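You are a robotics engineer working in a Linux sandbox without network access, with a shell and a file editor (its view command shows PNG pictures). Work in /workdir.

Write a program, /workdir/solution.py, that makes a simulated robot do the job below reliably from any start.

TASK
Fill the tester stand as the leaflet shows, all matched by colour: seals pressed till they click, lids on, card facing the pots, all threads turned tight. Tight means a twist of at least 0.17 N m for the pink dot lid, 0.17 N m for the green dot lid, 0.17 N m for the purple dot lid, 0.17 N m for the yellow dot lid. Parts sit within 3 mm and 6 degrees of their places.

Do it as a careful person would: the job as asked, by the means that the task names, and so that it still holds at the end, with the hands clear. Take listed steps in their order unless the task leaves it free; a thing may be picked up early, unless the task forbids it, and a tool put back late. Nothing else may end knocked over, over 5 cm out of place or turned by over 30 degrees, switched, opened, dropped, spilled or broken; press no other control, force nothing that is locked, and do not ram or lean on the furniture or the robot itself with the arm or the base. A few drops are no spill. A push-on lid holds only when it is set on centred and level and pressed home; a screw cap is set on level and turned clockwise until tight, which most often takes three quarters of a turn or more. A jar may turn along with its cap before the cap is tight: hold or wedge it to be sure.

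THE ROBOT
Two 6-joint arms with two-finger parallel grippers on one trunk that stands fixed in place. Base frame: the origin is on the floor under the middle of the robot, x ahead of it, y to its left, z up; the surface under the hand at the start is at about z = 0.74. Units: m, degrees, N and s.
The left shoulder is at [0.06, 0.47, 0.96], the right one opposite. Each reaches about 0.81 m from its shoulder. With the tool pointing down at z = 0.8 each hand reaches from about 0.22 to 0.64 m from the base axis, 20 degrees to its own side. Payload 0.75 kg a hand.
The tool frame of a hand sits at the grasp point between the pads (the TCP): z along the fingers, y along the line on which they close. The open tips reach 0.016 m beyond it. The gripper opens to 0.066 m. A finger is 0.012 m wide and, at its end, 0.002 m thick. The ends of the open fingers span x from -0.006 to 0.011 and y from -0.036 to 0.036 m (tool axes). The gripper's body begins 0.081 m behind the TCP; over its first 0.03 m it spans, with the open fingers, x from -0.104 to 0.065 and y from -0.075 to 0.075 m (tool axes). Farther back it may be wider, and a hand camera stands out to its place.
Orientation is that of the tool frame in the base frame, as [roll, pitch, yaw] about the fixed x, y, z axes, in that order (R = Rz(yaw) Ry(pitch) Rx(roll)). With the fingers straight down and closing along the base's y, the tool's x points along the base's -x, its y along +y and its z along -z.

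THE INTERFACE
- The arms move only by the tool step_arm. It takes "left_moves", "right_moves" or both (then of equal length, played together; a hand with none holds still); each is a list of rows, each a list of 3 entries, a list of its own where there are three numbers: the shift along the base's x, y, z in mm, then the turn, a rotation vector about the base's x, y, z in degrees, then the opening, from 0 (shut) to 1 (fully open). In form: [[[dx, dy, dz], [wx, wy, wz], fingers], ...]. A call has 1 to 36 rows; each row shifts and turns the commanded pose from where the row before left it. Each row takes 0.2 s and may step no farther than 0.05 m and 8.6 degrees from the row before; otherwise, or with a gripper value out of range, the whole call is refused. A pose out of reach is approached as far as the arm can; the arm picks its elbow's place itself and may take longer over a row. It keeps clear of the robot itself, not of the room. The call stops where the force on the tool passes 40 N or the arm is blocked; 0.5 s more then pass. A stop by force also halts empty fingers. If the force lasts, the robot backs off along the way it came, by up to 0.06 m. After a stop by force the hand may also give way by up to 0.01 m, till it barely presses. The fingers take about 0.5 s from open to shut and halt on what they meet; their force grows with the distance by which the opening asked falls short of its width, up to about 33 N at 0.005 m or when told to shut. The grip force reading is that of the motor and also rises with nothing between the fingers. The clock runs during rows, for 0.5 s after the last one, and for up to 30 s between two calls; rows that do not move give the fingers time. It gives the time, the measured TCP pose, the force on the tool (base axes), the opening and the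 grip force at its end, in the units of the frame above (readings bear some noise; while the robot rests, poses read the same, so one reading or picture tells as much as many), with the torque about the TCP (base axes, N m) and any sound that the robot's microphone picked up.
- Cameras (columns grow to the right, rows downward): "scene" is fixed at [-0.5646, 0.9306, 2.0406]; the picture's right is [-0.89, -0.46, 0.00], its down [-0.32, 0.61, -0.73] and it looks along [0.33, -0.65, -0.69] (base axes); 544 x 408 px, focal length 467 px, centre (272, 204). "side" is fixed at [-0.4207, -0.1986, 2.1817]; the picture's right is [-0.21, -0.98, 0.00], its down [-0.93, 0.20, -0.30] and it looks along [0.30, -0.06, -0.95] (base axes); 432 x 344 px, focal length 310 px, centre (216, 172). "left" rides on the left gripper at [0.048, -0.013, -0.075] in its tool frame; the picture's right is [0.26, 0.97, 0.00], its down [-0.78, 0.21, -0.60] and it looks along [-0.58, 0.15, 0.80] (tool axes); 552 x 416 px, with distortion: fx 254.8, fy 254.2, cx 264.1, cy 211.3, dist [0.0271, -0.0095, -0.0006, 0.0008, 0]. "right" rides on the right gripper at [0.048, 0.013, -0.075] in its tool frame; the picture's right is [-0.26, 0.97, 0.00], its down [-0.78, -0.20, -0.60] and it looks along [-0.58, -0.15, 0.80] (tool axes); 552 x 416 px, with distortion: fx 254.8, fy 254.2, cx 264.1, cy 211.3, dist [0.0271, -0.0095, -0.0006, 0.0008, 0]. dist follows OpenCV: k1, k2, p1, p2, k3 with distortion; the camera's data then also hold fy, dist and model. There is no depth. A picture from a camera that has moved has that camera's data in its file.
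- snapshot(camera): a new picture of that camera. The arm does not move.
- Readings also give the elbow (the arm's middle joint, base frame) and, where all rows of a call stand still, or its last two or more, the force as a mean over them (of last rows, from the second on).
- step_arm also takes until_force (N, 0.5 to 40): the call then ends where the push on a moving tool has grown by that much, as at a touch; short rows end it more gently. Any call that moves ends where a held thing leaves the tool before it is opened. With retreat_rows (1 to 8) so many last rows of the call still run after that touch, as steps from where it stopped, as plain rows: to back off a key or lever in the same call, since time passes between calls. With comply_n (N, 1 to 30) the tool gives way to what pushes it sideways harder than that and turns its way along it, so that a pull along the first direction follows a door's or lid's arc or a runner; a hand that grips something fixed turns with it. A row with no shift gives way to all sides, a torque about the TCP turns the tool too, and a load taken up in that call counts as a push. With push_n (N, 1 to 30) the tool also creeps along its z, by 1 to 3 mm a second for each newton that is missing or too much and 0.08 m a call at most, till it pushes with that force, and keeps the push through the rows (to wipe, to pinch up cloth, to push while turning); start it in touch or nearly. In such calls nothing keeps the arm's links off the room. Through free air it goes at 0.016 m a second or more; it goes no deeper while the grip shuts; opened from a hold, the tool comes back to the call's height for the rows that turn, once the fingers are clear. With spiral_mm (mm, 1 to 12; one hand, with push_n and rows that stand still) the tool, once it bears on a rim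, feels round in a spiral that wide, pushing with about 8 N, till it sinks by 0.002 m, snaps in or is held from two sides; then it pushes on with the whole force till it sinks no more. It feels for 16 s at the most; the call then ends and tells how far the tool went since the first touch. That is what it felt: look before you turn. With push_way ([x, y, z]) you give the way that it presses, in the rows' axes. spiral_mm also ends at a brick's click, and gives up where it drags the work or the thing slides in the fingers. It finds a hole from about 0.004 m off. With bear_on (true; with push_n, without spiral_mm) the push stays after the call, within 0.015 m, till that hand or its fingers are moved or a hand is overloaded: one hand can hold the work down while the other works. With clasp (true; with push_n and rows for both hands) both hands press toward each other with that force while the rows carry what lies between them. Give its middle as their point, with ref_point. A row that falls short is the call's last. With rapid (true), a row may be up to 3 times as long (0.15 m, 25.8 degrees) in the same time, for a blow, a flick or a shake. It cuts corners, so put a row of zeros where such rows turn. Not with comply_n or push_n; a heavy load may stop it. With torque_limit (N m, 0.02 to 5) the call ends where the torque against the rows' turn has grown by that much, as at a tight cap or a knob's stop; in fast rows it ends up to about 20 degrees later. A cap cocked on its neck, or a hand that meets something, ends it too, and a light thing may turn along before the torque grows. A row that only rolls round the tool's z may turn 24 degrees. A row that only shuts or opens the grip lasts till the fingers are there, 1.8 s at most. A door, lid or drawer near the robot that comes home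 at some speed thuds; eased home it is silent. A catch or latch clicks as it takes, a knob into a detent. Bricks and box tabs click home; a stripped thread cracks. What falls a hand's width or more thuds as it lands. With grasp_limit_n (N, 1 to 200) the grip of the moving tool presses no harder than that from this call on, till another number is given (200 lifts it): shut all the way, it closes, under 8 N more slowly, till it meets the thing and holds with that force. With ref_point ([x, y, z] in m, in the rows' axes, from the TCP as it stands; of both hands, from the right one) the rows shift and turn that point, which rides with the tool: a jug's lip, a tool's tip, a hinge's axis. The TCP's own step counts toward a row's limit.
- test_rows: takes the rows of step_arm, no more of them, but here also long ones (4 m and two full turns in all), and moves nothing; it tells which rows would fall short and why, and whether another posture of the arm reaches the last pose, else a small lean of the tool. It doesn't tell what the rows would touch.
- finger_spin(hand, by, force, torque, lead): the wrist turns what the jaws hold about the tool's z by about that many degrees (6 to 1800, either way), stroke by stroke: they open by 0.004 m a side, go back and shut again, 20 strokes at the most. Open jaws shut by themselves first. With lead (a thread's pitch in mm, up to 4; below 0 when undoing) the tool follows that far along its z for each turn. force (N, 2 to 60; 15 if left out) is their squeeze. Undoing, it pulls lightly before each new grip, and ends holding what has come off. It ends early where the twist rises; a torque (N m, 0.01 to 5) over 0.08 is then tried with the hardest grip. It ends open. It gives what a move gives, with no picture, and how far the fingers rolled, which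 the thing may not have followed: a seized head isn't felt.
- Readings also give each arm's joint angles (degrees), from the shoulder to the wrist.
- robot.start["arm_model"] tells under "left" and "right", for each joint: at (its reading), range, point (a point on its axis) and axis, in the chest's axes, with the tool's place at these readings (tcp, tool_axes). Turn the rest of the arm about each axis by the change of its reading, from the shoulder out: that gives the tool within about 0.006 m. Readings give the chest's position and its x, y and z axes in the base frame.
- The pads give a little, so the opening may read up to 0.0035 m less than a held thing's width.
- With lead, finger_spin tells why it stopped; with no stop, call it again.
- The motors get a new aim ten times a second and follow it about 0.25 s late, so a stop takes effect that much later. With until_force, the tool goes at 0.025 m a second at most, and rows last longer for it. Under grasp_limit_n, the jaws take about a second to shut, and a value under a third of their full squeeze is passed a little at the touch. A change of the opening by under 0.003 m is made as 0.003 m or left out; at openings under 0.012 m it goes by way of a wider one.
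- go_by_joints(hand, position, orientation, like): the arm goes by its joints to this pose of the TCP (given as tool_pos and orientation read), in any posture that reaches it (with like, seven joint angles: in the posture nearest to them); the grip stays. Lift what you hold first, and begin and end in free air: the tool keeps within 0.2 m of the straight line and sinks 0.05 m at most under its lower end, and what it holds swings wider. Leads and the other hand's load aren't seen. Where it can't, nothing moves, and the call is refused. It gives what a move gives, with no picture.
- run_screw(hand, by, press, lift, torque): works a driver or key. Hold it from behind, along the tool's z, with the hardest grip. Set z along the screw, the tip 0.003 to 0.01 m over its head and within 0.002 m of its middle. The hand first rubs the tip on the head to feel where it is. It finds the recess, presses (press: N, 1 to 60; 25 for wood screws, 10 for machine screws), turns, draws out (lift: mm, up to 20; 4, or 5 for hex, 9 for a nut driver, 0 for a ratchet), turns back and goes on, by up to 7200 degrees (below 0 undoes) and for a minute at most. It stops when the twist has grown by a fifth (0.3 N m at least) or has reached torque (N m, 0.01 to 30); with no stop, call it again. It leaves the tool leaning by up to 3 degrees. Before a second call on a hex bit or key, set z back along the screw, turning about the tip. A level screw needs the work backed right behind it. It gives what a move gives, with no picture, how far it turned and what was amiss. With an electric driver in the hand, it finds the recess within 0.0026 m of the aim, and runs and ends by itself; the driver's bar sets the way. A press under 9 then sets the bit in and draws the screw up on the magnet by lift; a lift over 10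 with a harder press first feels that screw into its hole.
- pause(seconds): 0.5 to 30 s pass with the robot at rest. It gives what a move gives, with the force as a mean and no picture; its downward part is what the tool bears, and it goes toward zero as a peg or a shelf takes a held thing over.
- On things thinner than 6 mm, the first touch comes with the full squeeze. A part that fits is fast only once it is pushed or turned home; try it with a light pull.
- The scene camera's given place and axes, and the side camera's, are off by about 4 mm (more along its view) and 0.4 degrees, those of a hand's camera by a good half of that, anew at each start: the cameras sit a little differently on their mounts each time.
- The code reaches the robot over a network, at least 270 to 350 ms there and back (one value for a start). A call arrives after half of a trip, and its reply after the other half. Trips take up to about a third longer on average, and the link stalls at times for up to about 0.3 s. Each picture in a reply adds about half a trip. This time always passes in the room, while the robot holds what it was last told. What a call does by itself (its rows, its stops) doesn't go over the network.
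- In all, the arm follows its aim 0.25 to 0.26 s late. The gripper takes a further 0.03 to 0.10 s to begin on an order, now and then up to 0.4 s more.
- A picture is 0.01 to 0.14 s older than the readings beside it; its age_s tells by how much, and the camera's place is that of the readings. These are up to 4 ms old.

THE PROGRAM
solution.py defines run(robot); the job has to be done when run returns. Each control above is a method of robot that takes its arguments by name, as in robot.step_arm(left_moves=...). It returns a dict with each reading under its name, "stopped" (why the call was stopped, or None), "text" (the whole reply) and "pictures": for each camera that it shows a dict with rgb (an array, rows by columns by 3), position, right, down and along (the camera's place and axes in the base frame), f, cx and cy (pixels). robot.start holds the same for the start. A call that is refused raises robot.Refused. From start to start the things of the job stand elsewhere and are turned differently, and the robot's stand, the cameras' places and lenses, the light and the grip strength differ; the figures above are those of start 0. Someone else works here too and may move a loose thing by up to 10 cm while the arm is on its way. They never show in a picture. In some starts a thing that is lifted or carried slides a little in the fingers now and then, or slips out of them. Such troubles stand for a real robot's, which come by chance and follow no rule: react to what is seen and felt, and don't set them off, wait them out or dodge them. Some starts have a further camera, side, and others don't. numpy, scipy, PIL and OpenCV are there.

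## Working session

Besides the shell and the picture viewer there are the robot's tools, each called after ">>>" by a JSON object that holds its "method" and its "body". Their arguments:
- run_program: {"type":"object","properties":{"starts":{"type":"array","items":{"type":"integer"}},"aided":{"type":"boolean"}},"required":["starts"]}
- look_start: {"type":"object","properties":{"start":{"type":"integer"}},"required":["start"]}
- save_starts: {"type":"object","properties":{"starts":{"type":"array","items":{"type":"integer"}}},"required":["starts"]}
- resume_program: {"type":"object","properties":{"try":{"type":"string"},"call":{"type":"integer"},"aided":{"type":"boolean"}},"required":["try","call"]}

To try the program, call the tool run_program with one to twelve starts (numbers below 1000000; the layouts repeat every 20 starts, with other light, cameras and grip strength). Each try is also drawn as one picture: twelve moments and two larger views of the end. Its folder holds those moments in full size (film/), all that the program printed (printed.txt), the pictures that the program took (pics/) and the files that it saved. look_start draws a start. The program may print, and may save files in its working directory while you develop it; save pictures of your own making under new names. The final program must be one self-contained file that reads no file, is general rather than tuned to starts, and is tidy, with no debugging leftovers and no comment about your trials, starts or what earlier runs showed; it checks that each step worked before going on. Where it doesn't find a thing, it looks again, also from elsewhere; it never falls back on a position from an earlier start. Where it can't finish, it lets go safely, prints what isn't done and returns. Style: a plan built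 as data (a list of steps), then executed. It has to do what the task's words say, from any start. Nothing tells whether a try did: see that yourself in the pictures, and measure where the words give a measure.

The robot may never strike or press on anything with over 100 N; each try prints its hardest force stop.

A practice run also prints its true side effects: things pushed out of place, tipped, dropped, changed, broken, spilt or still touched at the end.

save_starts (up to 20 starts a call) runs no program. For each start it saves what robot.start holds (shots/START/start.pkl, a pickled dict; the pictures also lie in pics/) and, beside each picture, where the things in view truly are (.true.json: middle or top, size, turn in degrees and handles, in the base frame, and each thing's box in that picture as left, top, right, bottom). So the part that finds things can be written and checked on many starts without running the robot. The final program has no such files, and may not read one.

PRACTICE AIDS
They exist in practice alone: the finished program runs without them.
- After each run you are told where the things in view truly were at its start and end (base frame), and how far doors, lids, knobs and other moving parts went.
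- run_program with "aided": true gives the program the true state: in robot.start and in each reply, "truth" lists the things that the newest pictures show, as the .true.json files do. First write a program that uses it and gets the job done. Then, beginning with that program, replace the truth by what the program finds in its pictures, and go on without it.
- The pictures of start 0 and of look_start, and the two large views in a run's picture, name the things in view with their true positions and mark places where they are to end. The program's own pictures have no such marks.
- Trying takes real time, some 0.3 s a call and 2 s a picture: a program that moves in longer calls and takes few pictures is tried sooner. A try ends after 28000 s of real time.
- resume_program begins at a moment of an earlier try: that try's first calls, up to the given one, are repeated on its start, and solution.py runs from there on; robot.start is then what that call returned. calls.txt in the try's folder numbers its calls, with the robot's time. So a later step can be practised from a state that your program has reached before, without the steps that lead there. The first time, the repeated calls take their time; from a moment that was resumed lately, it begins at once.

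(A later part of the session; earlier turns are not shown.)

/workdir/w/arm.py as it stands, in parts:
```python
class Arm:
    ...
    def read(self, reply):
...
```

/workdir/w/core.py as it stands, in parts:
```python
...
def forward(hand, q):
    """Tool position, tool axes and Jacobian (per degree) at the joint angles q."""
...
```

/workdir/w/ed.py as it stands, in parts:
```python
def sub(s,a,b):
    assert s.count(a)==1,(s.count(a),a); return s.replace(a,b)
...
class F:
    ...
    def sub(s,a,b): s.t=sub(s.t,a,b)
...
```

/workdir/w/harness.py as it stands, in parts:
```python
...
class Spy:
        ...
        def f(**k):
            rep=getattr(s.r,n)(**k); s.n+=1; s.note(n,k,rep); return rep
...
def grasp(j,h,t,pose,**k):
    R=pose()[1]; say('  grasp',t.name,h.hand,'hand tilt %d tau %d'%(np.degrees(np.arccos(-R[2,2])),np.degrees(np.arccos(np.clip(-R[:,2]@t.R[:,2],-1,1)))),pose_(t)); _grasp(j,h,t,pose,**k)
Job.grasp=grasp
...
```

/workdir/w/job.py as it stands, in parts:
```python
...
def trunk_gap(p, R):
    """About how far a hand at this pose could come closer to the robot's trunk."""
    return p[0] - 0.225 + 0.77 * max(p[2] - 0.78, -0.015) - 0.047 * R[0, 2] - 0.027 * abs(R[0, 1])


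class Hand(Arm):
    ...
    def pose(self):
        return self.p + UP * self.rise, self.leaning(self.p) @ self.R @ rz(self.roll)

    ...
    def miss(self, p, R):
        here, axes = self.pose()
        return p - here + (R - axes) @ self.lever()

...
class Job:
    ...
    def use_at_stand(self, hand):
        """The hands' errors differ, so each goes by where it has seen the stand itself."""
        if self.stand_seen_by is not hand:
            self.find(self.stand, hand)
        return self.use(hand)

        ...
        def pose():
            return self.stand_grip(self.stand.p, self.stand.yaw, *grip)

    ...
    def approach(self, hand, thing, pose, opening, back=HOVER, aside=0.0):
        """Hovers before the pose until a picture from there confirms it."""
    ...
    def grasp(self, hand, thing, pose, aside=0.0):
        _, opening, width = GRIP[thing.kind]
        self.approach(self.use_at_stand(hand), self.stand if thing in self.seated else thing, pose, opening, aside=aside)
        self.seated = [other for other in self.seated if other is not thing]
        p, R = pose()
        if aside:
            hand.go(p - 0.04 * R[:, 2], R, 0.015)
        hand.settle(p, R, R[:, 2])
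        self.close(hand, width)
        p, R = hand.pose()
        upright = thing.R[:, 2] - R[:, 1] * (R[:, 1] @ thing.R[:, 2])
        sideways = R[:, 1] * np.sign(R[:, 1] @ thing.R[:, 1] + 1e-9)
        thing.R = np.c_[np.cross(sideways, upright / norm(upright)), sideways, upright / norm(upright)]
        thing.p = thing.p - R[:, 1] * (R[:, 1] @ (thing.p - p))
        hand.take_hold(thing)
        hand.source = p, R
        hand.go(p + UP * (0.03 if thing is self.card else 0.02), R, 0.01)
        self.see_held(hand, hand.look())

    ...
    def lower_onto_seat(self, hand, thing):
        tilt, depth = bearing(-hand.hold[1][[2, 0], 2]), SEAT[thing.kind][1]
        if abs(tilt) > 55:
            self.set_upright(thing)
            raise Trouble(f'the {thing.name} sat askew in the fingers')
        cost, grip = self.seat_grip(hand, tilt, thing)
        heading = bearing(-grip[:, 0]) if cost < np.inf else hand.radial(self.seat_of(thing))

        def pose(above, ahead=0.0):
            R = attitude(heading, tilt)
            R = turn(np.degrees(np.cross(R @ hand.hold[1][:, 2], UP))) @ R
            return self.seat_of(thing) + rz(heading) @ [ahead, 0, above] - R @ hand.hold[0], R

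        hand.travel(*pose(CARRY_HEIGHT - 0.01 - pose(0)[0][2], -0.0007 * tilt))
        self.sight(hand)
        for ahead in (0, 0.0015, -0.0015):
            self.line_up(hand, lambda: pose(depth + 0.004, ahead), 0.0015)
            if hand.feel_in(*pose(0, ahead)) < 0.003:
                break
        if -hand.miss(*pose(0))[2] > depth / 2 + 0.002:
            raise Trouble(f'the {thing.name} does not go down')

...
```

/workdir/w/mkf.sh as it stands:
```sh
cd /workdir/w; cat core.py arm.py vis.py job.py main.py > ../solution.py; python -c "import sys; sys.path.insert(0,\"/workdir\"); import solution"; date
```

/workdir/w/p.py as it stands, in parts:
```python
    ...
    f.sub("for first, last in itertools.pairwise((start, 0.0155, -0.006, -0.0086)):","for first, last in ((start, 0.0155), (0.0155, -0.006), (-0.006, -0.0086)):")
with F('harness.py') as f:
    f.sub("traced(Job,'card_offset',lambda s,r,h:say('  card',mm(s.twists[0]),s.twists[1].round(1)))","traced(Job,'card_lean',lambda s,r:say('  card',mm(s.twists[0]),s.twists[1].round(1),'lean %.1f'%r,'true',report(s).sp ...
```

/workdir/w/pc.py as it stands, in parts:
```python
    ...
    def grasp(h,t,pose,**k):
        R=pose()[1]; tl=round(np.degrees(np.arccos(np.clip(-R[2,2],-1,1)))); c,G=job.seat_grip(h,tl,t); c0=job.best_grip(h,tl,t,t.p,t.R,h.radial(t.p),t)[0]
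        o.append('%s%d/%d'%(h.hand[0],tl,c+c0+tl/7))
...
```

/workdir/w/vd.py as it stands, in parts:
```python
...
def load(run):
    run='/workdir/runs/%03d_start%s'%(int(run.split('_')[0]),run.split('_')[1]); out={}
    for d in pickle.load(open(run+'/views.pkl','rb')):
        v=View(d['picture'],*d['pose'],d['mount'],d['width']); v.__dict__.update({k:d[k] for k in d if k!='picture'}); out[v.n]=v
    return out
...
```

```bash
cd /workdir/w && awk '/set_on pot yellow/{f=1} f' ../runs/039_start131/trace.txt | cut -c1-150 | head -56; grep -c "does not go down" ../runs/03[5-9]*/trace.txt | grep -v ":0"
```

```text
[163 251s] ===== 5 set_on pot yellow
[163 251s]   grasp yellow pot right hand tilt 27 tau 27 est c[297.6,168.2,765.1] t0 true c[298.0,172.0,765.0] t0
[163 251s] find stand right
[167 260s]   r see stand [0.96] d[6.2,5.6,0.8] tilt1.1 err[0.3,6.4,0.8] yaw-0.4
[167 260s] approach right yellow pot
[170 266s]   r see yellow pot [1.0] d[-8.9,13.3,3.9] tilt0.0 err[-9.3,9.5,4.1]
[172 268s]   r see yellow pot [1.0] d[-0.8,-0.4,-0.2] tilt0.0 err[-10.1,9.2,3.9]
[172 268s]   q [71. 56. 49. -2. 46.  7.] right lean[1.4 2.1 0. ] roll-4.5 rise-1.2
[175 272s]   settled off [0.5,1.1,1.9]
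[178 276s]   r see yellow pot [1.0] d[-0.2,-0.4,1.0] tilt0.8 err[-8.4,9.2,3.4]
[178 276s]   held [15.8,0.1,32.4] w 0.0476
[182 284s]   r see stand [0.91] d[-17.7,6.9,0.1] tilt2.8 err[-22.2,15.0,0.1] yaw2.0
[182 284s]   r see yellow pot [0.86] d[-0.5,0.1,0.1] tilt2.4 err[-12.4,11.6,-0.4]
[182 284s]   held [16.2,0.2,32.0] w 0.0476
[185 288s]   r see stand [0.9] d[1.7,-1.2,-1.0] tilt0.9 err[-15.7,12.3,-1.0] yaw0.9
[185 288s]   r see yellow pot [0.91] d[-0.5,0.2,0.2] tilt1.1 err[-14.3,13.5,-0.5]
[185 288s]   held [16.6,0.3,31.6] w 0.0476
[187 291s]   >> right hand out of reach, approached as far as the arm can: row 3 (row 3: the arm would meet the robot's body; short by 0.003 m and 0.0
[188 292s]   >> right hand out of reach, approached as far as the arm can: row 1 (row 1: the arm would meet the robot's body; short by 0.009 m and 1.0
[189 293s]   >> right hand out of reach, approached as far as the arm can: row 1 (row 1: the arm would meet the robot's body; short by 0.01 m and 1.0 
[189 293s]   feel_in 4.0
[192 295s]   r see stand [0.91] d[0.2,-1.3,0.1] tilt0.1 err[-15.9,11.8,0.1] yaw0.8
[192 295s]   r see yellow pot [0.9] d[-0.2,0.0,0.1] tilt0.6 err[-14.8,11.5,-0.2]
[192 295s]   held [16.7,0.4,31.4] w 0.0476
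[194 297s]   r see stand [0.87] d[0.4,1.8,-0.6] tilt0.4 err[-15.6,13.5,-0.6] yaw0.6
[194 297s]   r see yellow pot [0.9] d[-0.3,-0.0,0.1] tilt0.3 err[-15.0,13.7,-1.4]
[194 297s]   held [16.9,0.4,31.1] w 0.0476
[198 306s]   feel_in 4.1
[201 309s]   r see stand [0.89] d[-2.8,0.1,1.5] tilt1.0 err[-17.5,14.0,1.5] yaw1.3
[201 309s]   r see yellow pot [0.88] d[0.0,-0.0,-0.0] tilt0.7 err[-14.6,11.9,-0.4]
[201 309s]   held [16.9,0.4,31.1] w 0.0476
[203 311s]   r see stand [0.91] d[-0.1,1.4,-0.7] tilt0.1 err[-16.8,14.7,-0.7] yaw1.7
[203 311s]   r see yellow pot [0.96] d[0.4,0.1,-0.2] tilt1.4 err[-13.0,12.9,-0.3]
[203 311s]   held [16.6,0.4,31.5] w 0.0476
[205 313s]   r see stand [0.91] d[0.7,-1.4,-0.0] tilt0.1 err[-16.1,13.2,-0.0] yaw1.3
[205 313s]   r see yellow pot [0.92] d[0.1,0.0,-0.0] tilt1.2 err[-13.6,12.2,-1.1]
[205 313s]   held [16.6,0.4,31.5] w 0.0476
[207 315s]   r see stand [0.91] d[-0.3,0.2,-0.2] tilt0.1 err[-16.3,13.5,-0.2] yaw1.4
[207 315s]   r see yellow pot [0.91] d[0.1,0.0,-0.1] tilt1.2 err[-13.3,11.7,-0.8]
[207 315s]   held [16.5,0.5,31.6] w 0.0476
[209 319s]   >> right hand out of reach, approached as far as the arm can: row 4 (row 4: the arm would meet the robot's body; short by 0.003 m and 0.0
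[210 320s]   >> right hand out of reach, approached as far as the arm can: row 1 (row 1: the arm would meet the robot's body; short by 0.011 m and 1.0
[211 321s]   >> right hand out of reach, approached as far as the arm can: row 1 (row 1: the arm would meet the robot's body; short by 0.011 m and 1.0
[211 321s]   feel_in 6.1
[211 321s] TROUBLE the yellow pot does not go down
[213 324s] ===== 5 set_on pot yellow
[215 325s]   r see stand [0.91] d[0.1,1.2,1.6] tilt0.6 err[-16.1,14.7,1.6] yaw1.7
[215 325s]   r see yellow pot [0.85] d[0.2,-0.0,-0.1] tilt0.2 err[-12.7,12.0,-0.9]
[215 325s]   held [16.4,0.5,31.7] w 0.0476
[218 329s]   r see stand [0.95] d[1.0,-1.8,-1.5] tilt0.9 err[-15.7,12.1,-1.5] yaw0.4
[218 329s]   r see yellow pot [0.89] d[0.4,0.0,-0.2] tilt1.0 err[-14.8,13.2,-0.9]
[218 329s]   held [16.1,0.5,32.1] w 0.0476
[220 331s]   r see stand [0.93] d[-0.1,0.3,0.2] tilt0.3 err[-16.2,13.2,0.2] yaw0.7
[220 331s]   r see yellow pot [0.9] d[0.1,0.0,-0.0] tilt0.9 err[-14.5,13.3,-0.7]
[220 331s]   held [16.1,0.5,32.1] w 0.0476
[224 340s]   feel_in 5.9
../runs/038_start109/trace.txt:1
../runs/039_start131/trace.txt:1
```

```bash
cd /workdir/w && awk '/set_on pot yellow/{f=1} f' ../runs/039_start131/trace.txt | cut -c1-150 | sed -n 56,72p; grep -c "would meet the robot" ../runs/03[3-9]*/trace.txt ../runs/04*/trace.txt | grep -v ":0"; cat ../runs/03[5-9]*/trace.txt | grep feel_in | awk '{v=$NF; b=(v<1?0:v<3?1:v<6?2:3); c[b]++} END{for(k in c) print k,c[k]}'
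```

```text
[224 340s]   feel_in 5.9
[227 343s]   r see stand [0.93] d[-2.1,0.6,0.6] tilt0.9 err[-18.3,13.5,0.6] yaw1.4
[227 343s]   r see yellow pot [0.84] d[-0.7,-0.0,0.3] tilt0.5 err[-13.7,12.0,-0.8]
[227 343s]   held [16.5,0.5,31.5] w 0.0474
[229 345s]   r see stand [0.94] d[0.8,0.1,-0.7] tilt0.3 err[-16.3,13.4,-0.7] yaw1.3
[229 345s]   r see yellow pot [0.9] d[-0.4,-0.1,0.2] tilt0.8 err[-13.8,11.9,-0.3]
[229 345s]   held [16.8,0.4,31.2] w 0.0474
[231 346s]   r see stand [0.94] d[-0.1,-0.3,-0.1] tilt0.1 err[-16.7,13.4,-0.1] yaw1.3
[231 346s]   r see yellow pot [0.94] d[-0.1,-0.0,0.0] tilt1.0 err[-14.0,12.4,-0.9]
[231 346s]   held [16.9,0.4,31.1] w 0.0474
[233 348s]   r see stand [0.93] d[-0.3,0.1,0.7] tilt0.2 err[-16.9,13.5,0.7] yaw1.4
[233 348s]   r see yellow pot [0.89] d[0.1,0.1,-0.1] tilt0.7 err[-14.4,12.5,-0.5]
[233 348s]   held [16.8,0.5,31.2] w 0.0474
[235 352s]   >> right hand out of reach, approached as far as the arm can: row 4 (row 4: the arm would meet the robot's body; short by 0.004 m and 0.0
[236 353s]   >> right hand out of reach, approached as far as the arm can: row 1 (row 1: the arm would meet the robot's body; short by 0.011 m and 1.0
[237 354s]   >> right hand out of reach, approached as far as the arm can: row 1 (row 1: the arm would meet the robot's body; short by 0.011 m and 2.0
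[237 354s]   feel_in 4.9
../runs/034_start106/trace.txt:14
../runs/034_start110/trace.txt:8
../runs/034_start111/trace.txt:12
../runs/034_start116/trace.txt:4
../runs/039_start131/trace.txt:12
0 416
1 89
2 29
3 10
```

```bash
cd /workdir/w && cat > tg.py <<'E'
import pickle,sys,glob
exec(''.join(open(f).read() for f in('core.py','arm.py','vis.py','job.py')))
np.set_printoptions(precision=3,suppress=True,linewidth=200)
for d in sorted(glob.glob('../runs/03[3-9]*')+glob.glob('../runs/04*')):
    try: T=open(d+'/trace.txt').read().split('\n'); P={p['n']:p for p in pickle.load(open(d+'/plays.pkl','rb'))}
    except Exception: continue
    k=0
    for l in T:
        if "would meet the robot" in l:
            n=int(l[1:].split()[0]); k+=1
            if n in P and k<5:
                p=P[n]; a,R,_=forward(p['hand'],p['want']); b,R2,_=forward(p['hand'],p['q'])
                print(d[-12:],n,p['hand'],'want',a,'z',R[:,2],'y',R[:,1],'gap %.3f'%trunk_gap(a,R),'got %.3f'%trunk_gap(b,R2),p['q'].round(0),l.split('short by')[1][:8])
E
python tg.py; sed -n '/^\[237 /,/sits/p' ../runs/039_start131/trace.txt | cut -c1-120
```

```text
034_start106 244 left want [0.323 0.177 0.797] z [ 0.739 -0.05  -0.672] y [-0.013 -0.998  0.06 ] gap 0.076 got 0.084 [-67.  25. 119.  62.  50.  24.]  0.003 m
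034_start106 246 left want [0.323 0.177 0.797] z [ 0.739 -0.05  -0.672] y [-0.013 -0.998  0.06 ] gap 0.076 got 0.087 [-67.  25. 120.  64.  49.  24.]  0.007 m
034_start106 248 left want [0.325 0.193 0.796] z [ 0.739 -0.051 -0.671] y [-0.013 -0.998  0.062] gap 0.077 got 0.086 [-67.  25. 120.  64.  49.  24.]  0.012 m
034_start106 250 left want [0.325 0.193 0.796] z [ 0.739 -0.051 -0.671] y [-0.013 -0.998  0.062] gap 0.077 got 0.088 [-67.  25. 120.  65.  49.  24.]  0.008 m
034_start110 118 left want [0.236 0.134 0.805] z [ 0.663 -0.027 -0.748] y [ 0.039  0.999 -0.002] gap -0.002 got 0.008 [ -83.   22.  124.   64.   47. -132.]  0.007 m
034_start110 119 left want [0.236 0.134 0.797] z [ 0.663 -0.027 -0.748] y [ 0.039  0.999 -0.002] gap -0.008 got 0.008 [ -83.   22.  125.   64.   47. -132.]  0.011 m
034_start110 128 left want [0.238 0.135 0.805] z [ 0.653 -0.035 -0.756] y [ 0.037  0.999 -0.013] gap 0.001 got 0.013 [ -82.   21.  125.   64.   46. -131.]  0.005 m
034_start110 129 left want [0.238 0.135 0.797] z [ 0.653 -0.035 -0.756] y [ 0.037  0.999 -0.013] gap -0.005 got 0.013 [ -82.   21.  125.   64.   46. -131.]  0.012 m
034_start111 98 right want [0.226 0.079 0.8  ] z [ 0.168 -0.008 -0.986] y [-0.906  0.393 -0.158] gap -0.016 got 0.001 [ 77.  53.  50. -10.  74.  13.]  0.009 m
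034_start111 99 right want [0.228 0.079 0.788] z [ 0.168 -0.008 -0.986] y [-0.906  0.393 -0.158] gap -0.023 got 0.001 [ 77.  54.  50. -10.  74.  13.]  0.014 m
034_start111 100 right want [0.228 0.079 0.821] z [ 0.177 -0.018 -0.984] y [-0.904  0.391 -0.17 ] gap 0.002 got 0.000 [ 77.  54.  50. -10.  74.  13.]  0.007 m
034_start111 118 right want [0.226 0.08  0.799] z [ 0.163 -0.037 -0.986] y [-0.889  0.429 -0.163] gap -0.016 got 0.001 [ 77.  56.  45. -10.  79.  14.]  0.008 m
034_start116 71 left want [0.211 0.165 0.811] z [ 0.837  0.023 -0.547] y [ 0.027 -1.    -0.002] gap -0.031 got 0.013 [-93.  17. 130.  66.  65.  38.]  0.01 m 
034_start116 73 left want [0.211 0.165 0.811] z [ 0.837  0.023 -0.547] y [ 0.027 -1.    -0.002] gap -0.031 got 0.012 [-93.  17. 130.  67.  65.  38.]  0.015 m
034_start116 84 left want [0.21  0.171 0.811] z [ 0.832 -0.08  -0.549] y [ 0.021 -0.984  0.175] gap -0.031 got 0.016 [-93.  13. 135.  73.  61.  24.]  0.013 m
034_start116 86 left want [0.21  0.171 0.811] z [ 0.832 -0.08  -0.549] y [ 0.021 -0.984  0.175] gap -0.031 got 0.015 [-93.  14. 135.  73.  60.  23.]  0.013 m
039_start131 187 right want [ 0.263 -0.148  0.789] z [ 0.454  0.002 -0.891] y [0.094 0.994 0.05 ] gap 0.020 got 0.023 [ 71.  22. 123. -47.  35. 116.]  0.003 m
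039_start131 188 right want [ 0.263 -0.148  0.789] z [ 0.457  0.003 -0.89 ] y [0.094 0.994 0.052] gap 0.020 got 0.023 [ 71.  22. 123. -47.  35. 116.]  0.009 m
039_start131 189 right want [ 0.263 -0.148  0.789] z [ 0.457  0.003 -0.89 ] y [0.094 0.994 0.052] gap 0.020 got 0.022 [ 71.  22. 123. -47.  35. 116.]  0.01 m 
039_start131 209 right want [ 0.26  -0.147  0.788] z [ 0.459 -0.025 -0.888] y [0.093 0.995 0.02 ] gap 0.017 got 0.021 [ 72.  22. 122. -46.  38. 115.]  0.003 m
[237 354s]   >> right hand out of reach, approached as far as the arm can: row 1 (row 1: the arm would meet the robot's 
[237 354s]   feel_in 4.9
[240 357s]   r see stand [0.94] d[1.0,-0.7,-0.1] tilt0.4 err[-15.7,12.6,-0.1] yaw0.6
[240 357s]   r see yellow pot [0.87] d[0.7,0.0,-0.3] tilt0.3 err[-14.1,12.4,-0.6]
[240 357s]   held [16.3,0.5,31.8] w 0.0474
[242 360s]   >> right hand out of reach, approached as far as the arm can: row 1 (row 1: the arm would meet the robot's 
[243 361s]   >> right hand out of reach, approached as far as the arm can: row 1 (row 1: the arm would meet the robot's 
[244 362s]   >> right hand out of reach, approached as far as the arm can: row 1 (row 1: the arm would meet the robot's 
[244 362s]   feel_in 5.0
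[246 365s]   z 0.7927
[248 367s]   r see stand [0.94] d[-0.1,1.3,0.6] tilt0.5 err[-16.2,13.8,0.6] yaw1.5
[248 367s]   r see yellow pot [0.93] d[-0.1,0.1,-0.1] tilt0.3 err[-12.4,13.0,0.2]
[248 367s]   sits True
```

```bash
cd /workdir/w && cat > _e.py <<'E'
from ed import *
with F('job.py') as f:
    f.sub("if -hand.miss(*pose(0))[2] > depth / 2 + 0.002:","if -hand.miss(*pose(0))[2] > depth + 0.003:")
    f.sub("""        self.approach(self.use_at_stand(hand), self.stand if thing in self.seated else thing, pose, opening, aside=aside)
        self.seated = [other for other in self.seated if other is not thing]
""","""        try:
            self.approach(self.use_at_stand(hand), self.stand if thing in self.seated else thing, pose, opening, aside=aside)
        finally:
            self.seated = [other for other in self.seated if other is not thing]
""")
with F('harness.py') as f:
    f.sub("np.arccos(-R[2,2])","np.arccos(np.clip(-R[2,2],-1,1))")
E
python _e.py; grep -n "arccos\|arcsin" core.py arm.py vis.py job.py | cut -c1-170; sh mkf.sh; awk 'length>150' ../solution.py | wc -l; awk 'length>140' ../solution.py | wc -l;  wc -l ../solution.py
```

```text
core.py:84:    shoulder = line - np.degrees(np.arccos((upper ** 2 + d * d - FOREARM ** 2) / (2 * upper * d)) + np.arctan2(UPPER_ARM[0], UPPER_ARM[2]))
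core.py:85:    forearm = line + np.degrees(np.arccos((FOREARM ** 2 + d * d - upper ** 2) / (2 * FOREARM * d)))
core.py:88:                     np.degrees(np.arccos(np.clip(M[2, 2], -1, 1))), bearing([-M[2, 0], M[2, 1]])])
vis.py:51:            side = np.degrees(np.arccos(min(self.radius / (norm(towards[:2]) + 1e-9), 1)))
job.py:566:            slant = np.degrees(np.arccos(np.clip(-R[2, 2], -1, 1)))
job.py:613:        tilt, places = np.degrees(np.arccos(np.clip(-hand.hold[1][2, 2], -1, 1))), []
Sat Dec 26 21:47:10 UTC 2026
2
15
1435 ../solution.py
```

```bash
cd /workdir/w && sh mkf.sh && wc -l ../solution.py && cat ../solution.py | head -520
```

```text
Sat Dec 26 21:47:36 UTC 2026
1435 ../solution.py
"""Fills the tester stand: pots, seals and lids matched by colour, then the header card.

The stand is first drawn to a place where both arms reach all its wells. Every thing is found by fitting its shape
to the pictures of the hand cameras. PLAN, at the end of the file, lists the steps; run() works through them.
"""
import itertools
from collections import Counter, namedtuple
from contextlib import suppress

import cv2
import numpy as np
from scipy.spatial.transform import Rotation

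norm = np.linalg.norm


class Trouble(Exception):
    """A step has not worked this time."""


class Misplaced(Trouble):
    """A step cannot work before the step ahead of it is done again."""


# ---------------------------------------------------------------- the arms

DOWN = np.diag([-1.0, 1.0, -1.0])
UP = np.array([0.0, 0.0, 1.0])
SHOULDER = {'left': np.array([0.06, 0.47, 0.96]), 'right': np.array([0.06, -0.47, 0.96])}
UPPER_ARM, FOREARM, HAND = np.array([0.06, 0.0, 0.3]), 0.3, 0.2
JOINT_STIFFNESS = np.radians([43, 265, 227, 10, 37, 10.4])


def turn(vector):
    return Rotation.from_rotvec(vector, degrees=True).as_matrix()


def rz(angle):
    return turn([0, 0, angle])


def ry(angle):
    return turn([0, angle, 0])


def rotvec(R):
    return Rotation.from_matrix(R).as_rotvec(degrees=True)


def wrap(angle, period=360.0):
    return (angle + period / 2) % period - period / 2


def bearing(v):
    return np.degrees(np.arctan2(v[1], v[0]))


def at_height(p, z):
    return np.array([p[0], p[1], z])


def forward(hand, q):
    """Tool position, tool axes and Jacobian (per degree) at the joint angles q."""
    R0 = rz(q[0])
    R1 = R0 @ ry(q[1])
    R2 = R1 @ ry(q[2])
    R3 = R2 @ rz(q[3])
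    R4 = R3 @ ry(q[4])
    R5 = R4 @ rz(q[5])
    base = SHOULDER[hand]
    elbow = base + R1 @ UPPER_ARM
    wrist = elbow + R2[:, 2] * FOREARM
    p = wrist + R5[:, 2] * HAND
    axes = [(base, R0[:, 2]), (base, R0[:, 1]), (elbow, R1[:, 1]), (elbow, R2[:, 2]), (wrist, R3[:, 1]), (wrist, R4[:, 2])]
    J = np.array([np.r_[np.cross(a, p - o), a] for o, a in axes]).T * np.pi / 180
    return p, R5, J


def inverse(hand, p, R):
    w = p - HAND * R[:, 2] - SHOULDER[hand]
    upper = norm(UPPER_ARM)
    d = min(norm(w), upper + FOREARM - 1e-4)
    line = np.degrees(np.arctan2(np.hypot(w[0], w[1]), w[2]))
    shoulder = line - np.degrees(np.arccos((upper ** 2 + d * d - FOREARM ** 2) / (2 * upper * d)) + np.arctan2(UPPER_ARM[0], UPPER_ARM[2]))
    forearm = line + np.degrees(np.arccos((FOREARM ** 2 + d * d - upper ** 2) / (2 * FOREARM * d)))
    M = (rz(bearing(w)) @ ry(forearm)).T @ R
    return np.array([bearing(w), shoulder, forearm - shoulder, bearing(M[:2, 2]),
                     np.degrees(np.arccos(np.clip(M[2, 2], -1, 1))), bearing([-M[2, 0], M[2, 1]])])


class Arm:
    """One arm, in the poses that its motors read. Aims lead the wanted joint angles by sag, friction and load."""

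    def __init__(self, robot, hand):
        self.robot, self.hand = robot, hand
        self.bias, self.way, self.push = np.zeros((2, 6)), np.zeros(6), np.zeros(3)
        self.sounds = ''
        self.read(robot.start)
        self.opening = min(self.width / 0.066, 1.0)
        self.command, self.adrift = None, True

    def read(self, reply):
        hand = self.hand
        self.stopped = reply.get('stopped')
        self.p = np.array(reply[hand + '_tool_pos'])
        self.joints = [float(angle) for angle in reply[hand + '_joint angles']]
        q = np.delete(self.joints, 2)
        q *= [-1, 1, 1, -1, 1, -1] if hand == 'left' else 1
        p, _, J = forward(hand, q)
        self.q = q + np.linalg.pinv(J[:3]) @ (self.p - p)
        self.R = forward(hand, self.q)[1]
        self.width = reply[hand + '_gripper_width']
        self.sounds += reply.get('heard') or ''
        self.force, self.torque = norm(reply[hand + '_wrist_force']), np.array(reply[hand + '_torque'])

    def call(self, control, **arguments):
        try:
            reply = control(**arguments)
        except self.robot.Refused as refusal:
            self.halt()
            raise Trouble(f'the {self.hand} arm refused a move: {refusal}') from refusal
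        self.read(reply)
        return reply

    def start_at(self, p, R):
        """Goes to a free pose by the joints, after which the commanded pose is known."""
        angles = Rotation.from_matrix(R).as_euler('xyz', degrees=True)
        self.call(self.robot.go_by_joints, hand=self.hand, position=p.tolist(), orientation=angles.tolist(), like=self.joints)
        self.command, self.adrift = (p, R), False

    def halt(self):
        """After a stop, the commanded pose is known only roughly."""
        self.command, self.adrift, self.push = self.aim(self.q), True, np.zeros(3)

    def regain(self):
        """Makes the commanded pose known again; the hand has to be in free air."""
        with suppress(Trouble):
            self.start_at(*self.aim(self.q))

    def aim(self, q, way=0.0, push=(0, 0, 0)):
        p, _, J = forward(self.hand, q)
        out = norm((p - SHOULDER[self.hand])[:2])
        sag = np.array([0, -2.2 * out, -0.6, 0, 0, 0])
        friction = np.array([0.22, 0.2 + out, 0.45, 0.1, 0.11, 0.25]) * way
        bias = (self.bias[0] * (1 - way) + self.bias[1] * (1 + way)) / 2
        return forward(self.hand, q + sag + friction + bias + np.degrees(J[:3].T @ push) / JOINT_STIFFNESS)[:2]

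    def play(self, path, push=None, opening=None, learn=True):
        """Runs a list of joint poses, a row each, while the push on the work changes evenly to the given force."""
        push = self.push if push is None else np.array(push, float)
        self.opening = self.opening if opening is None else opening
        poses, last, way = [], self.q, np.zeros(6)
        for k, q in enumerate(path, 1):
            moving = np.abs(q - last) > 0.03
            way, last = np.where(moving, np.sign(q - last), way), np.where(moving, q, last)
            poses.append(self.aim(q, np.where(way, way, 0.6 * self.way), self.push + (push - self.push) * k / len(path)))
        self.way, self.push = np.where(way, way, self.way), push
        rows = []
        for p, R in poses:
            shift, spin = p - self.command[0], rotvec(R @ self.command[1].T)
            rolling = norm(shift) < 1e-6 and norm(np.cross(spin, R[:, 2])) < 1e-3
            parts = int(max(norm(shift) / 0.049, norm(spin) / (23.5 if rolling else 8.5))) + 1
            rows += [[(1000 * shift / parts).tolist(), (spin / parts).tolist(), float(self.opening)]] * parts
            self.command = (p, R)
        for first in range(0, len(rows), 36):
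            reply = self.call(self.robot.step_arm, **{self.hand + '_moves': rows[first:first + 36]})
            gave_way = norm(push) > 20 and self.force < 8
            if self.stopped or gave_way or 'short by' in reply['text']:
                self.halt()
                return False
        if learn and not push.any():
            self.bias = np.clip(self.bias + 0.4 * (way == [[-1], [1]]) * (path[-1] - self.q), -0.7, 0.7)
        return True

    def move(self, p, R, step=0.04, **options):
        """Moves along a straight line; the wrist rolls the way that its range allows."""
        goal = inverse(self.hand, p, R)
        count = int(max(norm(p - self.p) / step, abs(goal[5] - self.q[5] - goal[0] + self.q[0]) / 7.5, norm(rotvec(R @ self.R.T)) / 7.5)) + 1
        path = [inverse(self.hand, self.p + (p - self.p) * t, forward(self.hand, self.q + (goal - self.q) * t)[1])
                for t in np.arange(1, count + 1) / count]
        return self.play(path, **options)

    def trim(self, poses, joints, lever, **options):
        """Small moves of the point at the lever (tool axes) by few joints, which the friction upsets least."""
        weight = np.array([1, 1, 1 in joints, 0.002, 0.002, 0.05])
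        J = forward(self.hand, self.q)[2]
        J[:3] += np.cross(J[3:].T, self.R @ lever).T
        solver = np.linalg.pinv(J * weight[:, None] * np.isin(range(6), joints)) * weight
        changes = [solver @ np.r_[p - self.p + (R - self.R) @ lever, np.radians(rotvec(R @ self.R.T))] for p, R in poses]
        return self.play([self.q + change * (np.abs(change) > 0.06) for change in changes], **options)

    def grip(self, opening):
        self.opening = opening
        self.call(self.robot.step_arm, **{self.hand + '_moves': [[[0, 0, 0], [0, 0, 0], float(opening)]] * 4})
        if self.stopped:
            self.halt()
        return self.width


# ---------------------------------------------------------------- the things

TABLE, TRAY_FLOOR = 0.74, 0.744
COLOURS = ('pink', 'green', 'purple', 'yellow')
MATERIALS = COLOURS + ('wood', 'grey', 'dark', 'black', 'ground', 'vague')
WOOD, GREY, DARK, _, GROUND, VAGUE = range(len(COLOURS), len(MATERIALS))
CHROMA = np.array([[1, -1, 0], [1, 1, -2]]) / np.sqrt([[2], [6]])
HUES = np.array([[0.45, 0.17], [-0.42, 0.03], [0.18, -0.33], [0.16, 0.73],
                 [0.14, 0.35], [0.02, 0.05], [0.2, 0.35], [0.1, 0.2], [0.06, 0.17], [0, 0]])
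TABLE_HUE = np.array([0.07, 0.23])
BRIGHTNESS = np.array([0, 0, 0, 0, 0, 0, -0.45, -1.0, 0, 0])

DECK, WELL_FLOOR, RAIL_TOP, FILM = 0.0198, 0.0123, 0.0283, 1e-5
WELLS = {colour: np.array([(k - 1.5) * 0.074, -0.0074, WELL_FLOOR]) for k, colour in enumerate(COLOURS)}
SLOT, TAG_Y = np.array([0.0, 0.047, WELL_FLOOR]), -0.0445
PATCH = {'pot': (0.025, 0.03, 0.1), 'seal': (0.006, 0.028, 0.06), 'lid': (0.024, 0.022, 0.048)}
ANY_WAY_UP = [rz(heading) @ ry(tilt) for tilt, count in ((0, 1), (20, 8), (42, 12), (66, 16), (90, 18), (145, 8), (180, 1))
              for heading in np.arange(count) * 360 / count]
POSTURES = {'pot': ANY_WAY_UP, 'seal': ANY_WAY_UP[:9], 'lid': ANY_WAY_UP}


class Solid:
    """An upright cylinder (a radius) or box (two half sizes). A hollow one is cut out of those listed before it."""

    def __init__(self, material, size, low, high, at=(0, 0), hollow=False):
        self.material, self.hollow = MATERIALS.index(material), hollow
        self.radius = size if np.isscalar(size) else None
        self.centre = np.array([at[0], at[1], (low + high) / 2])
        self.half = np.r_[np.broadcast_to(size, 2), (high - low) / 2]

    def span(self, eye, rays):
        """How far along each ray it enters and leaves."""
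        eye = eye - self.centre
        with np.errstate(all='ignore'):
            a, b = (-self.half - eye) / rays, (self.half - eye) / rays
            near, far = np.minimum(a, b).max(1), np.maximum(a, b).min(1)
            if self.radius:
                square, linear = (rays[:, :2] ** 2).sum(1), rays[:, :2] @ eye[:2]
                root = np.sqrt(linear ** 2 - square * (eye[:2] @ eye[:2] - self.radius ** 2))
                near, far = np.maximum(near, (-linear - root) / square), np.minimum(far, (-linear + root) / square)
        return near, far

    def outline(self, eye):
        """Pairs of neighbouring points along its edges, as seen from the eye."""
        if self.radius:
            def rim(degrees, z):
                return np.c_[self.radius * np.cos(np.radians(degrees)), self.radius * np.sin(np.radians(degrees)), z + 0 * degrees]
            towards = eye - self.centre
            side = np.degrees(np.arccos(min(self.radius / (norm(towards[:2]) + 1e-9), 1)))
            ring = np.arange(0, 360, 6.0)
            pairs = [np.stack([rim(ring, z), rim(ring + 0.1, z)], 1) for z in (-self.half[2], self.half[2])]
            lines = [(rim(np.array([bearing(towards) + s]), 0)[0], 2) for s in (-side, side)]
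        else:
            pairs = []
            lines = [(np.roll([0, a, b], axis) * self.half, axis) for axis in range(3) for a in (-1, 1) for b in (-1, 1)]
        for middle, axis in lines:
            count = int(min(self.half[axis] / 0.001, 20 + self.half[axis] / 0.006))
            steps = (2 * np.arange(count) + 1.0 - count) / max(count, 1) * self.half[axis]
            pairs.append(middle + (steps[:, None] + [0, 1e-4])[..., None] * np.eye(3)[axis])
        return np.concatenate(pairs) + self.centre

    def distance(self, points):
        d = np.abs(points - self.centre)
        d = np.c_[norm(d[:, :2], axis=1) - self.radius, d[:, 2] - self.half[2]] if self.radius else d - self.half
        return norm(np.maximum(d, 0), axis=1) + np.minimum(d.max(1), 0)


def solids_of(kind, colour):
    """The shape of a thing, above the middle of its underside."""
    if kind == 'pot':
        return [Solid(colour, 0.0241, 0.013, 0.03), Solid(colour, 0.0212, 0.03, 0.042), Solid('vague', 0.0241, 0, 0.013),
                Solid(colour, 0.0188, 0.03, 0.042 + FILM, hollow=True), Solid('grey', 0.0188, 0.03, 0.0328), Solid(colour, 0.0241, -FILM, 0)]
    if kind == 'seal':
        return [Solid(colour, 0.0209, 0.0047, 0.0063), Solid(colour, 0.0065, 0.0063, 0.016)]
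    if kind == 'lid':
        return [Solid('grey', 0.0247, 0, 0.024), Solid(colour, 0.0168, 0.024, 0.024 + FILM)]
    if kind == 'card':
        return [Solid('dark', (0.075, 0.001), 0.012, 0.1), Solid('vague', (0.075, 0.001), 0, 0.012),
                Solid('black', (0.075, FILM), 0.08, 0.1, (0, -0.001)), Solid('wood', (0.075, 0.001), 0.1, 0.1 + FILM)]
    solids = [Solid('wood', (0.15, 0.055), 0, DECK), Solid('dark', (0.15, 0.008), DECK, RAIL_TOP, SLOT)]
    for tag, well in WELLS.items():
        solids += [Solid(tag, (0.018, 0.006), DECK, DECK + FILM, (well[0], TAG_Y)),
                   Solid('dark', 0.025, WELL_FLOOR - FILM, DECK + FILM, well, hollow=True),
                   Solid('wood', 0.0251, WELL_FLOOR - 0.001, WELL_FLOOR, well)]
    return solids


class Thing:
    def __init__(self, kind, colour=None):
        self.kind, self.colour, self.solids = kind, colour, solids_of(kind, colour)
        self.name = f'{colour} {kind}' if colour else kind
        self.p, self.R, self.astray = None, np.eye(3), False
        self.foot = np.array([-0.075 * (kind == 'card'), 0, 0])

    def local(self, points):
        return (points - self.p) @ self.R

    def world(self, points):
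        return np.asarray(points) @ self.R.T + self.p

    @property
    def yaw(self):
        return bearing(self.R[:, 0])

    def lowest(self):
        return min(self.world(solid.outline(UP))[..., 2].min() for solid in self.solids)


def displace(things, shift, spin, pivot):
    for thing in things:
        thing.p, thing.R = spin @ (thing.p - pivot) + pivot + shift, spin @ thing.R


def first_hits(things, eye, rays):
    """The material that each ray meets first (table or tray where it meets nothing), and after how many of its lengths."""
    nearest, seen = np.full(len(rays), np.inf), np.full(len(rays), GROUND)
    for thing in things:
        origin, ways = thing.local(eye), rays @ thing.R
        depth, material = np.full(len(rays), np.inf), seen.copy()
        for solid in thing.solids:
            near, far = solid.span(origin, ways)
            hit = (near <= depth) & (depth < far) if solid.hollow else (0 < near) & (near < far) & (near < depth)
            depth[hit], material[hit] = (far if solid.hollow else near)[hit], solid.material
        seen, nearest = np.where(depth < nearest, material, seen), np.minimum(depth, nearest)
    return seen, nearest


def contrast(a, b):
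    """The step in log colour from material a to b: in hue beside a colour, in brightness beside a dark part."""
    coloured = np.minimum(a, b) < WOOD
    steps = np.where(coloured[:, None], (HUES[b] - HUES[a]) @ CHROMA, (BRIGHTNESS[b] - BRIGHTNESS[a])[:, None])
    return steps * (np.maximum(a, b) < VAGUE)[:, None]


# ---------------------------------------------------------------- the hand cameras

def nominal_mount(hand):
    side = -1 if hand == 'left' else 1
    right, along = np.array([-side * 0.2561, 0.9666, 0]), np.array([-0.5769, -side * 0.1528, 0.8024])
    return np.array([0.048, side * 0.013, -0.075]), Rotation.from_matrix(np.c_[right, np.cross(along, right), along]).as_matrix()


def finger_edges(width):
    """Pairs of points on the fingers' outlines (tool axes), so ordered that the finger lies to their right in a picture."""
    pairs = []
    for s in (-1, 1):
        for a, b, count in (([0.01295, 0.01241, -0.00613], [0.00842, 0.00329, 0.01587], 14), ([0.0069, 0, 0.01587], [0.0004, 0, 0.01587], 8),
                            ([-0.00106, 0, 0.01587], [-0.01547, 0.00397, -0.02413], 16)):
            t = (np.arange(count)[:, None] + 0.5) / count + [0, -s * 1e-3]
            pairs.append((a + t[..., None] * np.subtract(b, a) + [0, width / 2, 0]) * [1, s, 1])
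    return np.concatenate(pairs)


class View:
    """A hand camera's picture, with the place of the camera and the part that the fingers hide."""

    def __init__(self, picture, p, R, mount, width, cast=np.zeros(3)):
        self.picture = picture
        self.rgb = cv2.GaussianBlur(picture['rgb'].astype(np.float32), (0, 0), 0.8) + 12
        self.log = np.float32(np.log(cv2.GaussianBlur(self.rgb, (0, 0), 1.0)) - cast)
        self.K = np.array([[picture['f'], 0, picture['cx']], [0, picture['fy'], picture['cy']], [0, 0, 1]])
        self.eye, self.axes = p + R @ mount[0], R @ mount[1]
        self.clear = np.ones(self.rgb.shape[:2], np.float32)
        finger = np.array([[0.0088, -0.0002, 0.0162], [-0.0013, -0.0002, 0.0162], [0.0088, 0.0036, 0.0162],
                           [0.025, 0.038, -0.046], [-0.034, 0.002, -0.075], [-0.02, 0.07, -0.075]])
        for s in (-1, 1) if width is not None else ():
            corners = self.pixels((finger + [0, width / 2, 0]) * [1, s, 1] @ R.T + p)
            cv2.fillConvexPoly(self.clear, cv2.convexHull(corners.astype(np.int32)), 0)
        self.clear = cv2.erode(self.clear, np.ones((5, 5)), borderValue=0)

    def pixels(self, points):
        c = (points - self.eye) @ self.axes
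        x, y = (c[..., k] / np.maximum(c[..., 2], 0.002) for k in (0, 1))
        k1, k2, p1, p2, k3 = self.picture['dist']
        r2 = np.minimum(x * x + y * y, 3)
        scale = 1 + r2 * (k1 + r2 * (k2 + r2 * k3))
        bent = np.stack([x * scale + 2 * p1 * x * y + p2 * (r2 + 2 * x * x), y * scale + p1 * (r2 + 2 * y * y) + 2 * p2 * x * y], -1)
        return np.clip(bent * self.K.diagonal()[:2] + self.K[:2, 2], -2e4, 2e4)

    def on_plane(self, pixel, z):
        ray = self.axes @ np.r_[cv2.undistortPoints(np.float64([[pixel]]), self.K, np.float64(self.picture['dist']))[0, 0], 1]
        return self.eye + ray * (z - self.eye[2]) / min(ray[2], -0.05)

    @staticmethod
    def sample(image, pixels):
        return cv2.remap(image, pixels.astype(np.float32), None, cv2.INTER_LINEAR)

    def normals(self, pairs):
        tangent = np.diff(self.pixels(pairs), axis=1)[:, 0]
        return tangent[:, ::-1] * [-1, 1] / (norm(tangent, axis=1, keepdims=True) + 1e-12)

    def edges(self, body, others):
        """Points on the body's edges that should show in the picture, their normals there and the colour step across them."""
        pairs = np.concatenate([thing.world(solid.outline(thing.local(self.eye))) for thing in body for solid in thing.solids])
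        pairs = pairs[self.sample(self.clear, self.pixels(pairs[:, :1]))[:, 0] > 0.99] if len(pairs) else pairs
        rays = pairs[:, 0] - self.eye
        across = np.cross(rays, pairs[:, 1] - pairs[:, 0])
        across *= (norm(rays, axis=1) / (norm(across, axis=1) + 1e-15) / self.K[0, 0])[:, None]
        seen = first_hits(body + others, self.eye, np.concatenate([rays + across * k for k in (-1.5, -0.1, 0.1, 1.5)]))[0].reshape(4, -1)
        steps = contrast(seen[1], seen[2])
        keep = (seen[0] == seen[1]) & (seen[2] == seen[3]) & steps.any(1)
        return pairs[keep, 0], self.normals(pairs[keep]), steps[keep]

    def search(self, points, normals, steps, reach):
        """Where each edge is met along its normal, and how strongly: 1 is the expected step."""
        along = np.arange(-reach - 2, reach + 2.1, 0.5)
        pixels = self.pixels(points)
        lines = pixels[:, None] + along[:, None] * normals[:, None]
        profile = self.sample(self.rgb, lines)
        profile = (profile / (profile.mean(1, keepdims=True) + 1e-6) * (steps / (steps ** 2).sum(1, keepdims=True))[:, None]).sum(2)
        clear = self.sample(self.clear, lines) > 0.99
        slope = 1.6 * (profile[:, 4:] - profile[:, :-4]) * (clear[:, 4:] & clear[:, :-4])
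        before, peak, after, along = slope[:, :-2], slope[:, 1:-1], slope[:, 2:], along[3:-3]
        peaks = np.maximum(peak, 0) * (peak >= before) * (peak > after)
        best = np.arange(len(points)), (np.sqrt(peaks) * np.exp(-0.5 * (along / reach) ** 2)).argmax(1)
        offset = along[best[1]] + np.clip(0.25 * (before - after)[best] / np.minimum((before - 2 * peak + after)[best], -1e-9), -0.5, 0.5)
        return pixels + offset[:, None] * normals, peaks[best]

    def slide(self, points, normals, steps, shifts):
        """The one of the shifts at which the edges fit the picture best."""
        some = slice(None, None, len(points) // 160 + 1)
        pixels = self.pixels(points[some] + shifts[:, None])
        sides = [pixels + k * normals[some] for k in (-3, 3)]
        score = ((self.sample(self.log, sides[1]) - self.sample(self.log, sides[0])) * steps[some]).sum(2) / (steps[some] ** 2).sum(1)
        score = np.clip(score, -0.3, 0.6) * (self.sample(self.clear, sides[0]) * self.sample(self.clear, sides[1]) > 0.99)
        return shifts[score.sum(1).argmax()]

    def fit(self, model, pivot, freedom, reaches=(7, 4, 3, 3)):
        """Fits a rigid motion about the pivot to the edges that model(shift, spin) gives.

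        The columns of freedom are the likely motions (m, degrees). Returns the motion and the share of edges found.
        """
        x, support = np.zeros(freedom.shape[1]), 0.0
        for reach in reaches:
            motion = freedom @ x
            points, normals, steps = model(motion[:3], turn(motion[3:]))
            if len(points) < 12:
                return motion, 0.0
            found, strength = self.search(points, normals, steps, reach)
            pixels = self.pixels(points)
            miss = ((found - pixels) * normals).sum(1)
            slopes = np.array([((self.pixels(points + 1e-3 * (f[:3] + np.cross(np.radians(f[3:]), points - pivot))) - pixels) * normals).sum(1)
                               for f in freedom.T]).T / 1e-3
            change, tolerance = np.zeros_like(x), np.clip(0.001 * self.K[0, 0] / norm(points - self.eye, axis=1), 1.3, 2.2)
            for k in range(8):
                weight = np.clip(2.5 * strength - 0.25, 0, 1) / (1 + ((miss - slopes @ change) / np.maximum(reach * 0.8 ** k, tolerance)) ** 2) ** 2 / 4
                change = np.linalg.solve(slopes.T @ (slopes * weight[:, None]) + np.eye(len(x)), slopes.T @ (weight * miss) - x)
            x += change
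            met = (strength > 0.2) & (np.abs(miss - slopes @ change) < tolerance)
            by_hue = steps.sum(1) ** 2 < 1e-6
            support = min(met[group].sum() / max(group.sum(), 45 * group.mean()) for group in (by_hue, ~by_hue) if group.mean() > 0.25)
        return freedom @ x, support

    def match(self, body, others, pivot, freedom, within=0.0):
        """Moves the body to where the picture shows it, searching so far over the table first. Returns as fit does."""
        if within:
            edges = self.edges(body, others)
            if len(edges[0]) < 12:
                return np.zeros(6), 0.0
            step = max(0.009 * norm(edges[0].mean(0) - self.eye), within / 20)
            grid = np.arange(-(within // step), within // step + 1) * step
            displace(body, self.slide(*edges, np.array([[x, y, 0] for x in grid for y in grid])), np.eye(3), pivot)
        start = [(thing.p, thing.R) for thing in body]

        def model(shift, spin):
            for thing, pose in zip(body, start):
                thing.p, thing.R = pose
            displace(body, shift, spin, pivot)
            return self.edges(body, others)

        motion, support = self.fit(model, pivot, freedom)
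        model(motion[:3], turn(motion[3:]))
        return motion, support

    def rings(self, centre, *radii):
        """The log colours along level circles, as far as all of them are in sight."""
        circle = np.array([rz(angle)[0] for angle in range(0, 360, 15)])
        pixels = self.pixels(centre + np.multiply.outer(radii, circle))
        return self.sample(self.log, pixels)[:, (self.sample(self.clear, pixels) > 0.99).all(0)]

    def shows_lid(self, lid):
        """Whether the coloured dot has a bright ring round it."""
        ring, dot = self.rings(lid.world(UP * 0.024), 0.0205, 0.012).mean(2)
        return (ring - dot > -0.08).sum() > len(ring) / 2

    def shows_seal(self, seal):
        """Whether the seal's colour covers the soap in the pot."""
        hue = HUES[MATERIALS.index(seal.colour)] - HUES[GREY]
        strength = (self.rings(seal.world(UP * 0.005), 0.008, 0.012, 0.016) @ CHROMA.T - HUES[GREY]) @ hue / (hue @ hue)
        return (strength > 0.52).sum() > 0.85 * max(strength.size, 36)

    def colour_cast(self):
        """How far the colours are off, judged by the table, which is the largest bright surface."""
        hues, brightness = self.log @ CHROMA.T, self.log.mean(2)
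        usable = (self.clear > 0) & (self.picture['rgb'].max(2) < 250)
        hues = hues[usable & (brightness > np.percentile(brightness[usable], 75) - 0.3)]
        return (np.median(hues[np.abs(hues[:, 1] - np.percentile(hues[:, 1], 60)) < 0.06], axis=0) - TABLE_HUE) @ CHROMA

    def labels(self):
        """The nearest material by hue for each pixel, or -1 where it is hidden or too dark to tell."""
        label = norm((self.log @ CHROMA.T)[:, :, None] - HUES[:DARK], axis=3).argmin(2)
        return np.where((self.clear > 0) & (self.rgb.max(2) > 45), label, -1)

    def blobs(self, colour, z, least, most):
        """The middles of the patches of that colour whose size on the plane at z lies between the given widths."""
        _, _, boxes, _ = cv2.connectedComponentsWithStats(np.uint8(self.labels() == MATERIALS.index(colour)))
        middles = []
        for left, top, wide, high, area in boxes[1:]:
            middle = self.on_plane((left + wide / 2 - 0.5, top + high / 2 - 0.5), z)
            if area > 15 and least < max(wide, high) * ((middle - self.eye) @ self.axes[:, 2]) / self.K[0, 0] < most:
                middles.append(middle)
        return middles

    def guesses(self, thing, others):
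        """Poses, best first, in which a thing that may lie any way up would cover a stray patch of its colour."""
        colour, labels, guess, found = MATERIALS.index(thing.colour), self.labels(), Thing(thing.kind, thing.colour), []
        steps = np.linspace(-0.048, 0.048, 41)
        for middle in self.blobs(thing.colour, TABLE + 0.03, 0.018, 0.14):
            rays = middle - self.eye + np.array([[x, y, 0] for x in steps for y in steps]) @ self.axes.T
            shown, visible = (self.sample(np.float32(mask), self.pixels(self.eye + rays[None]))[0] > 0.5 for mask in (labels == colour, labels >= 0))
            known, depth = first_hits(others, self.eye, rays)
```

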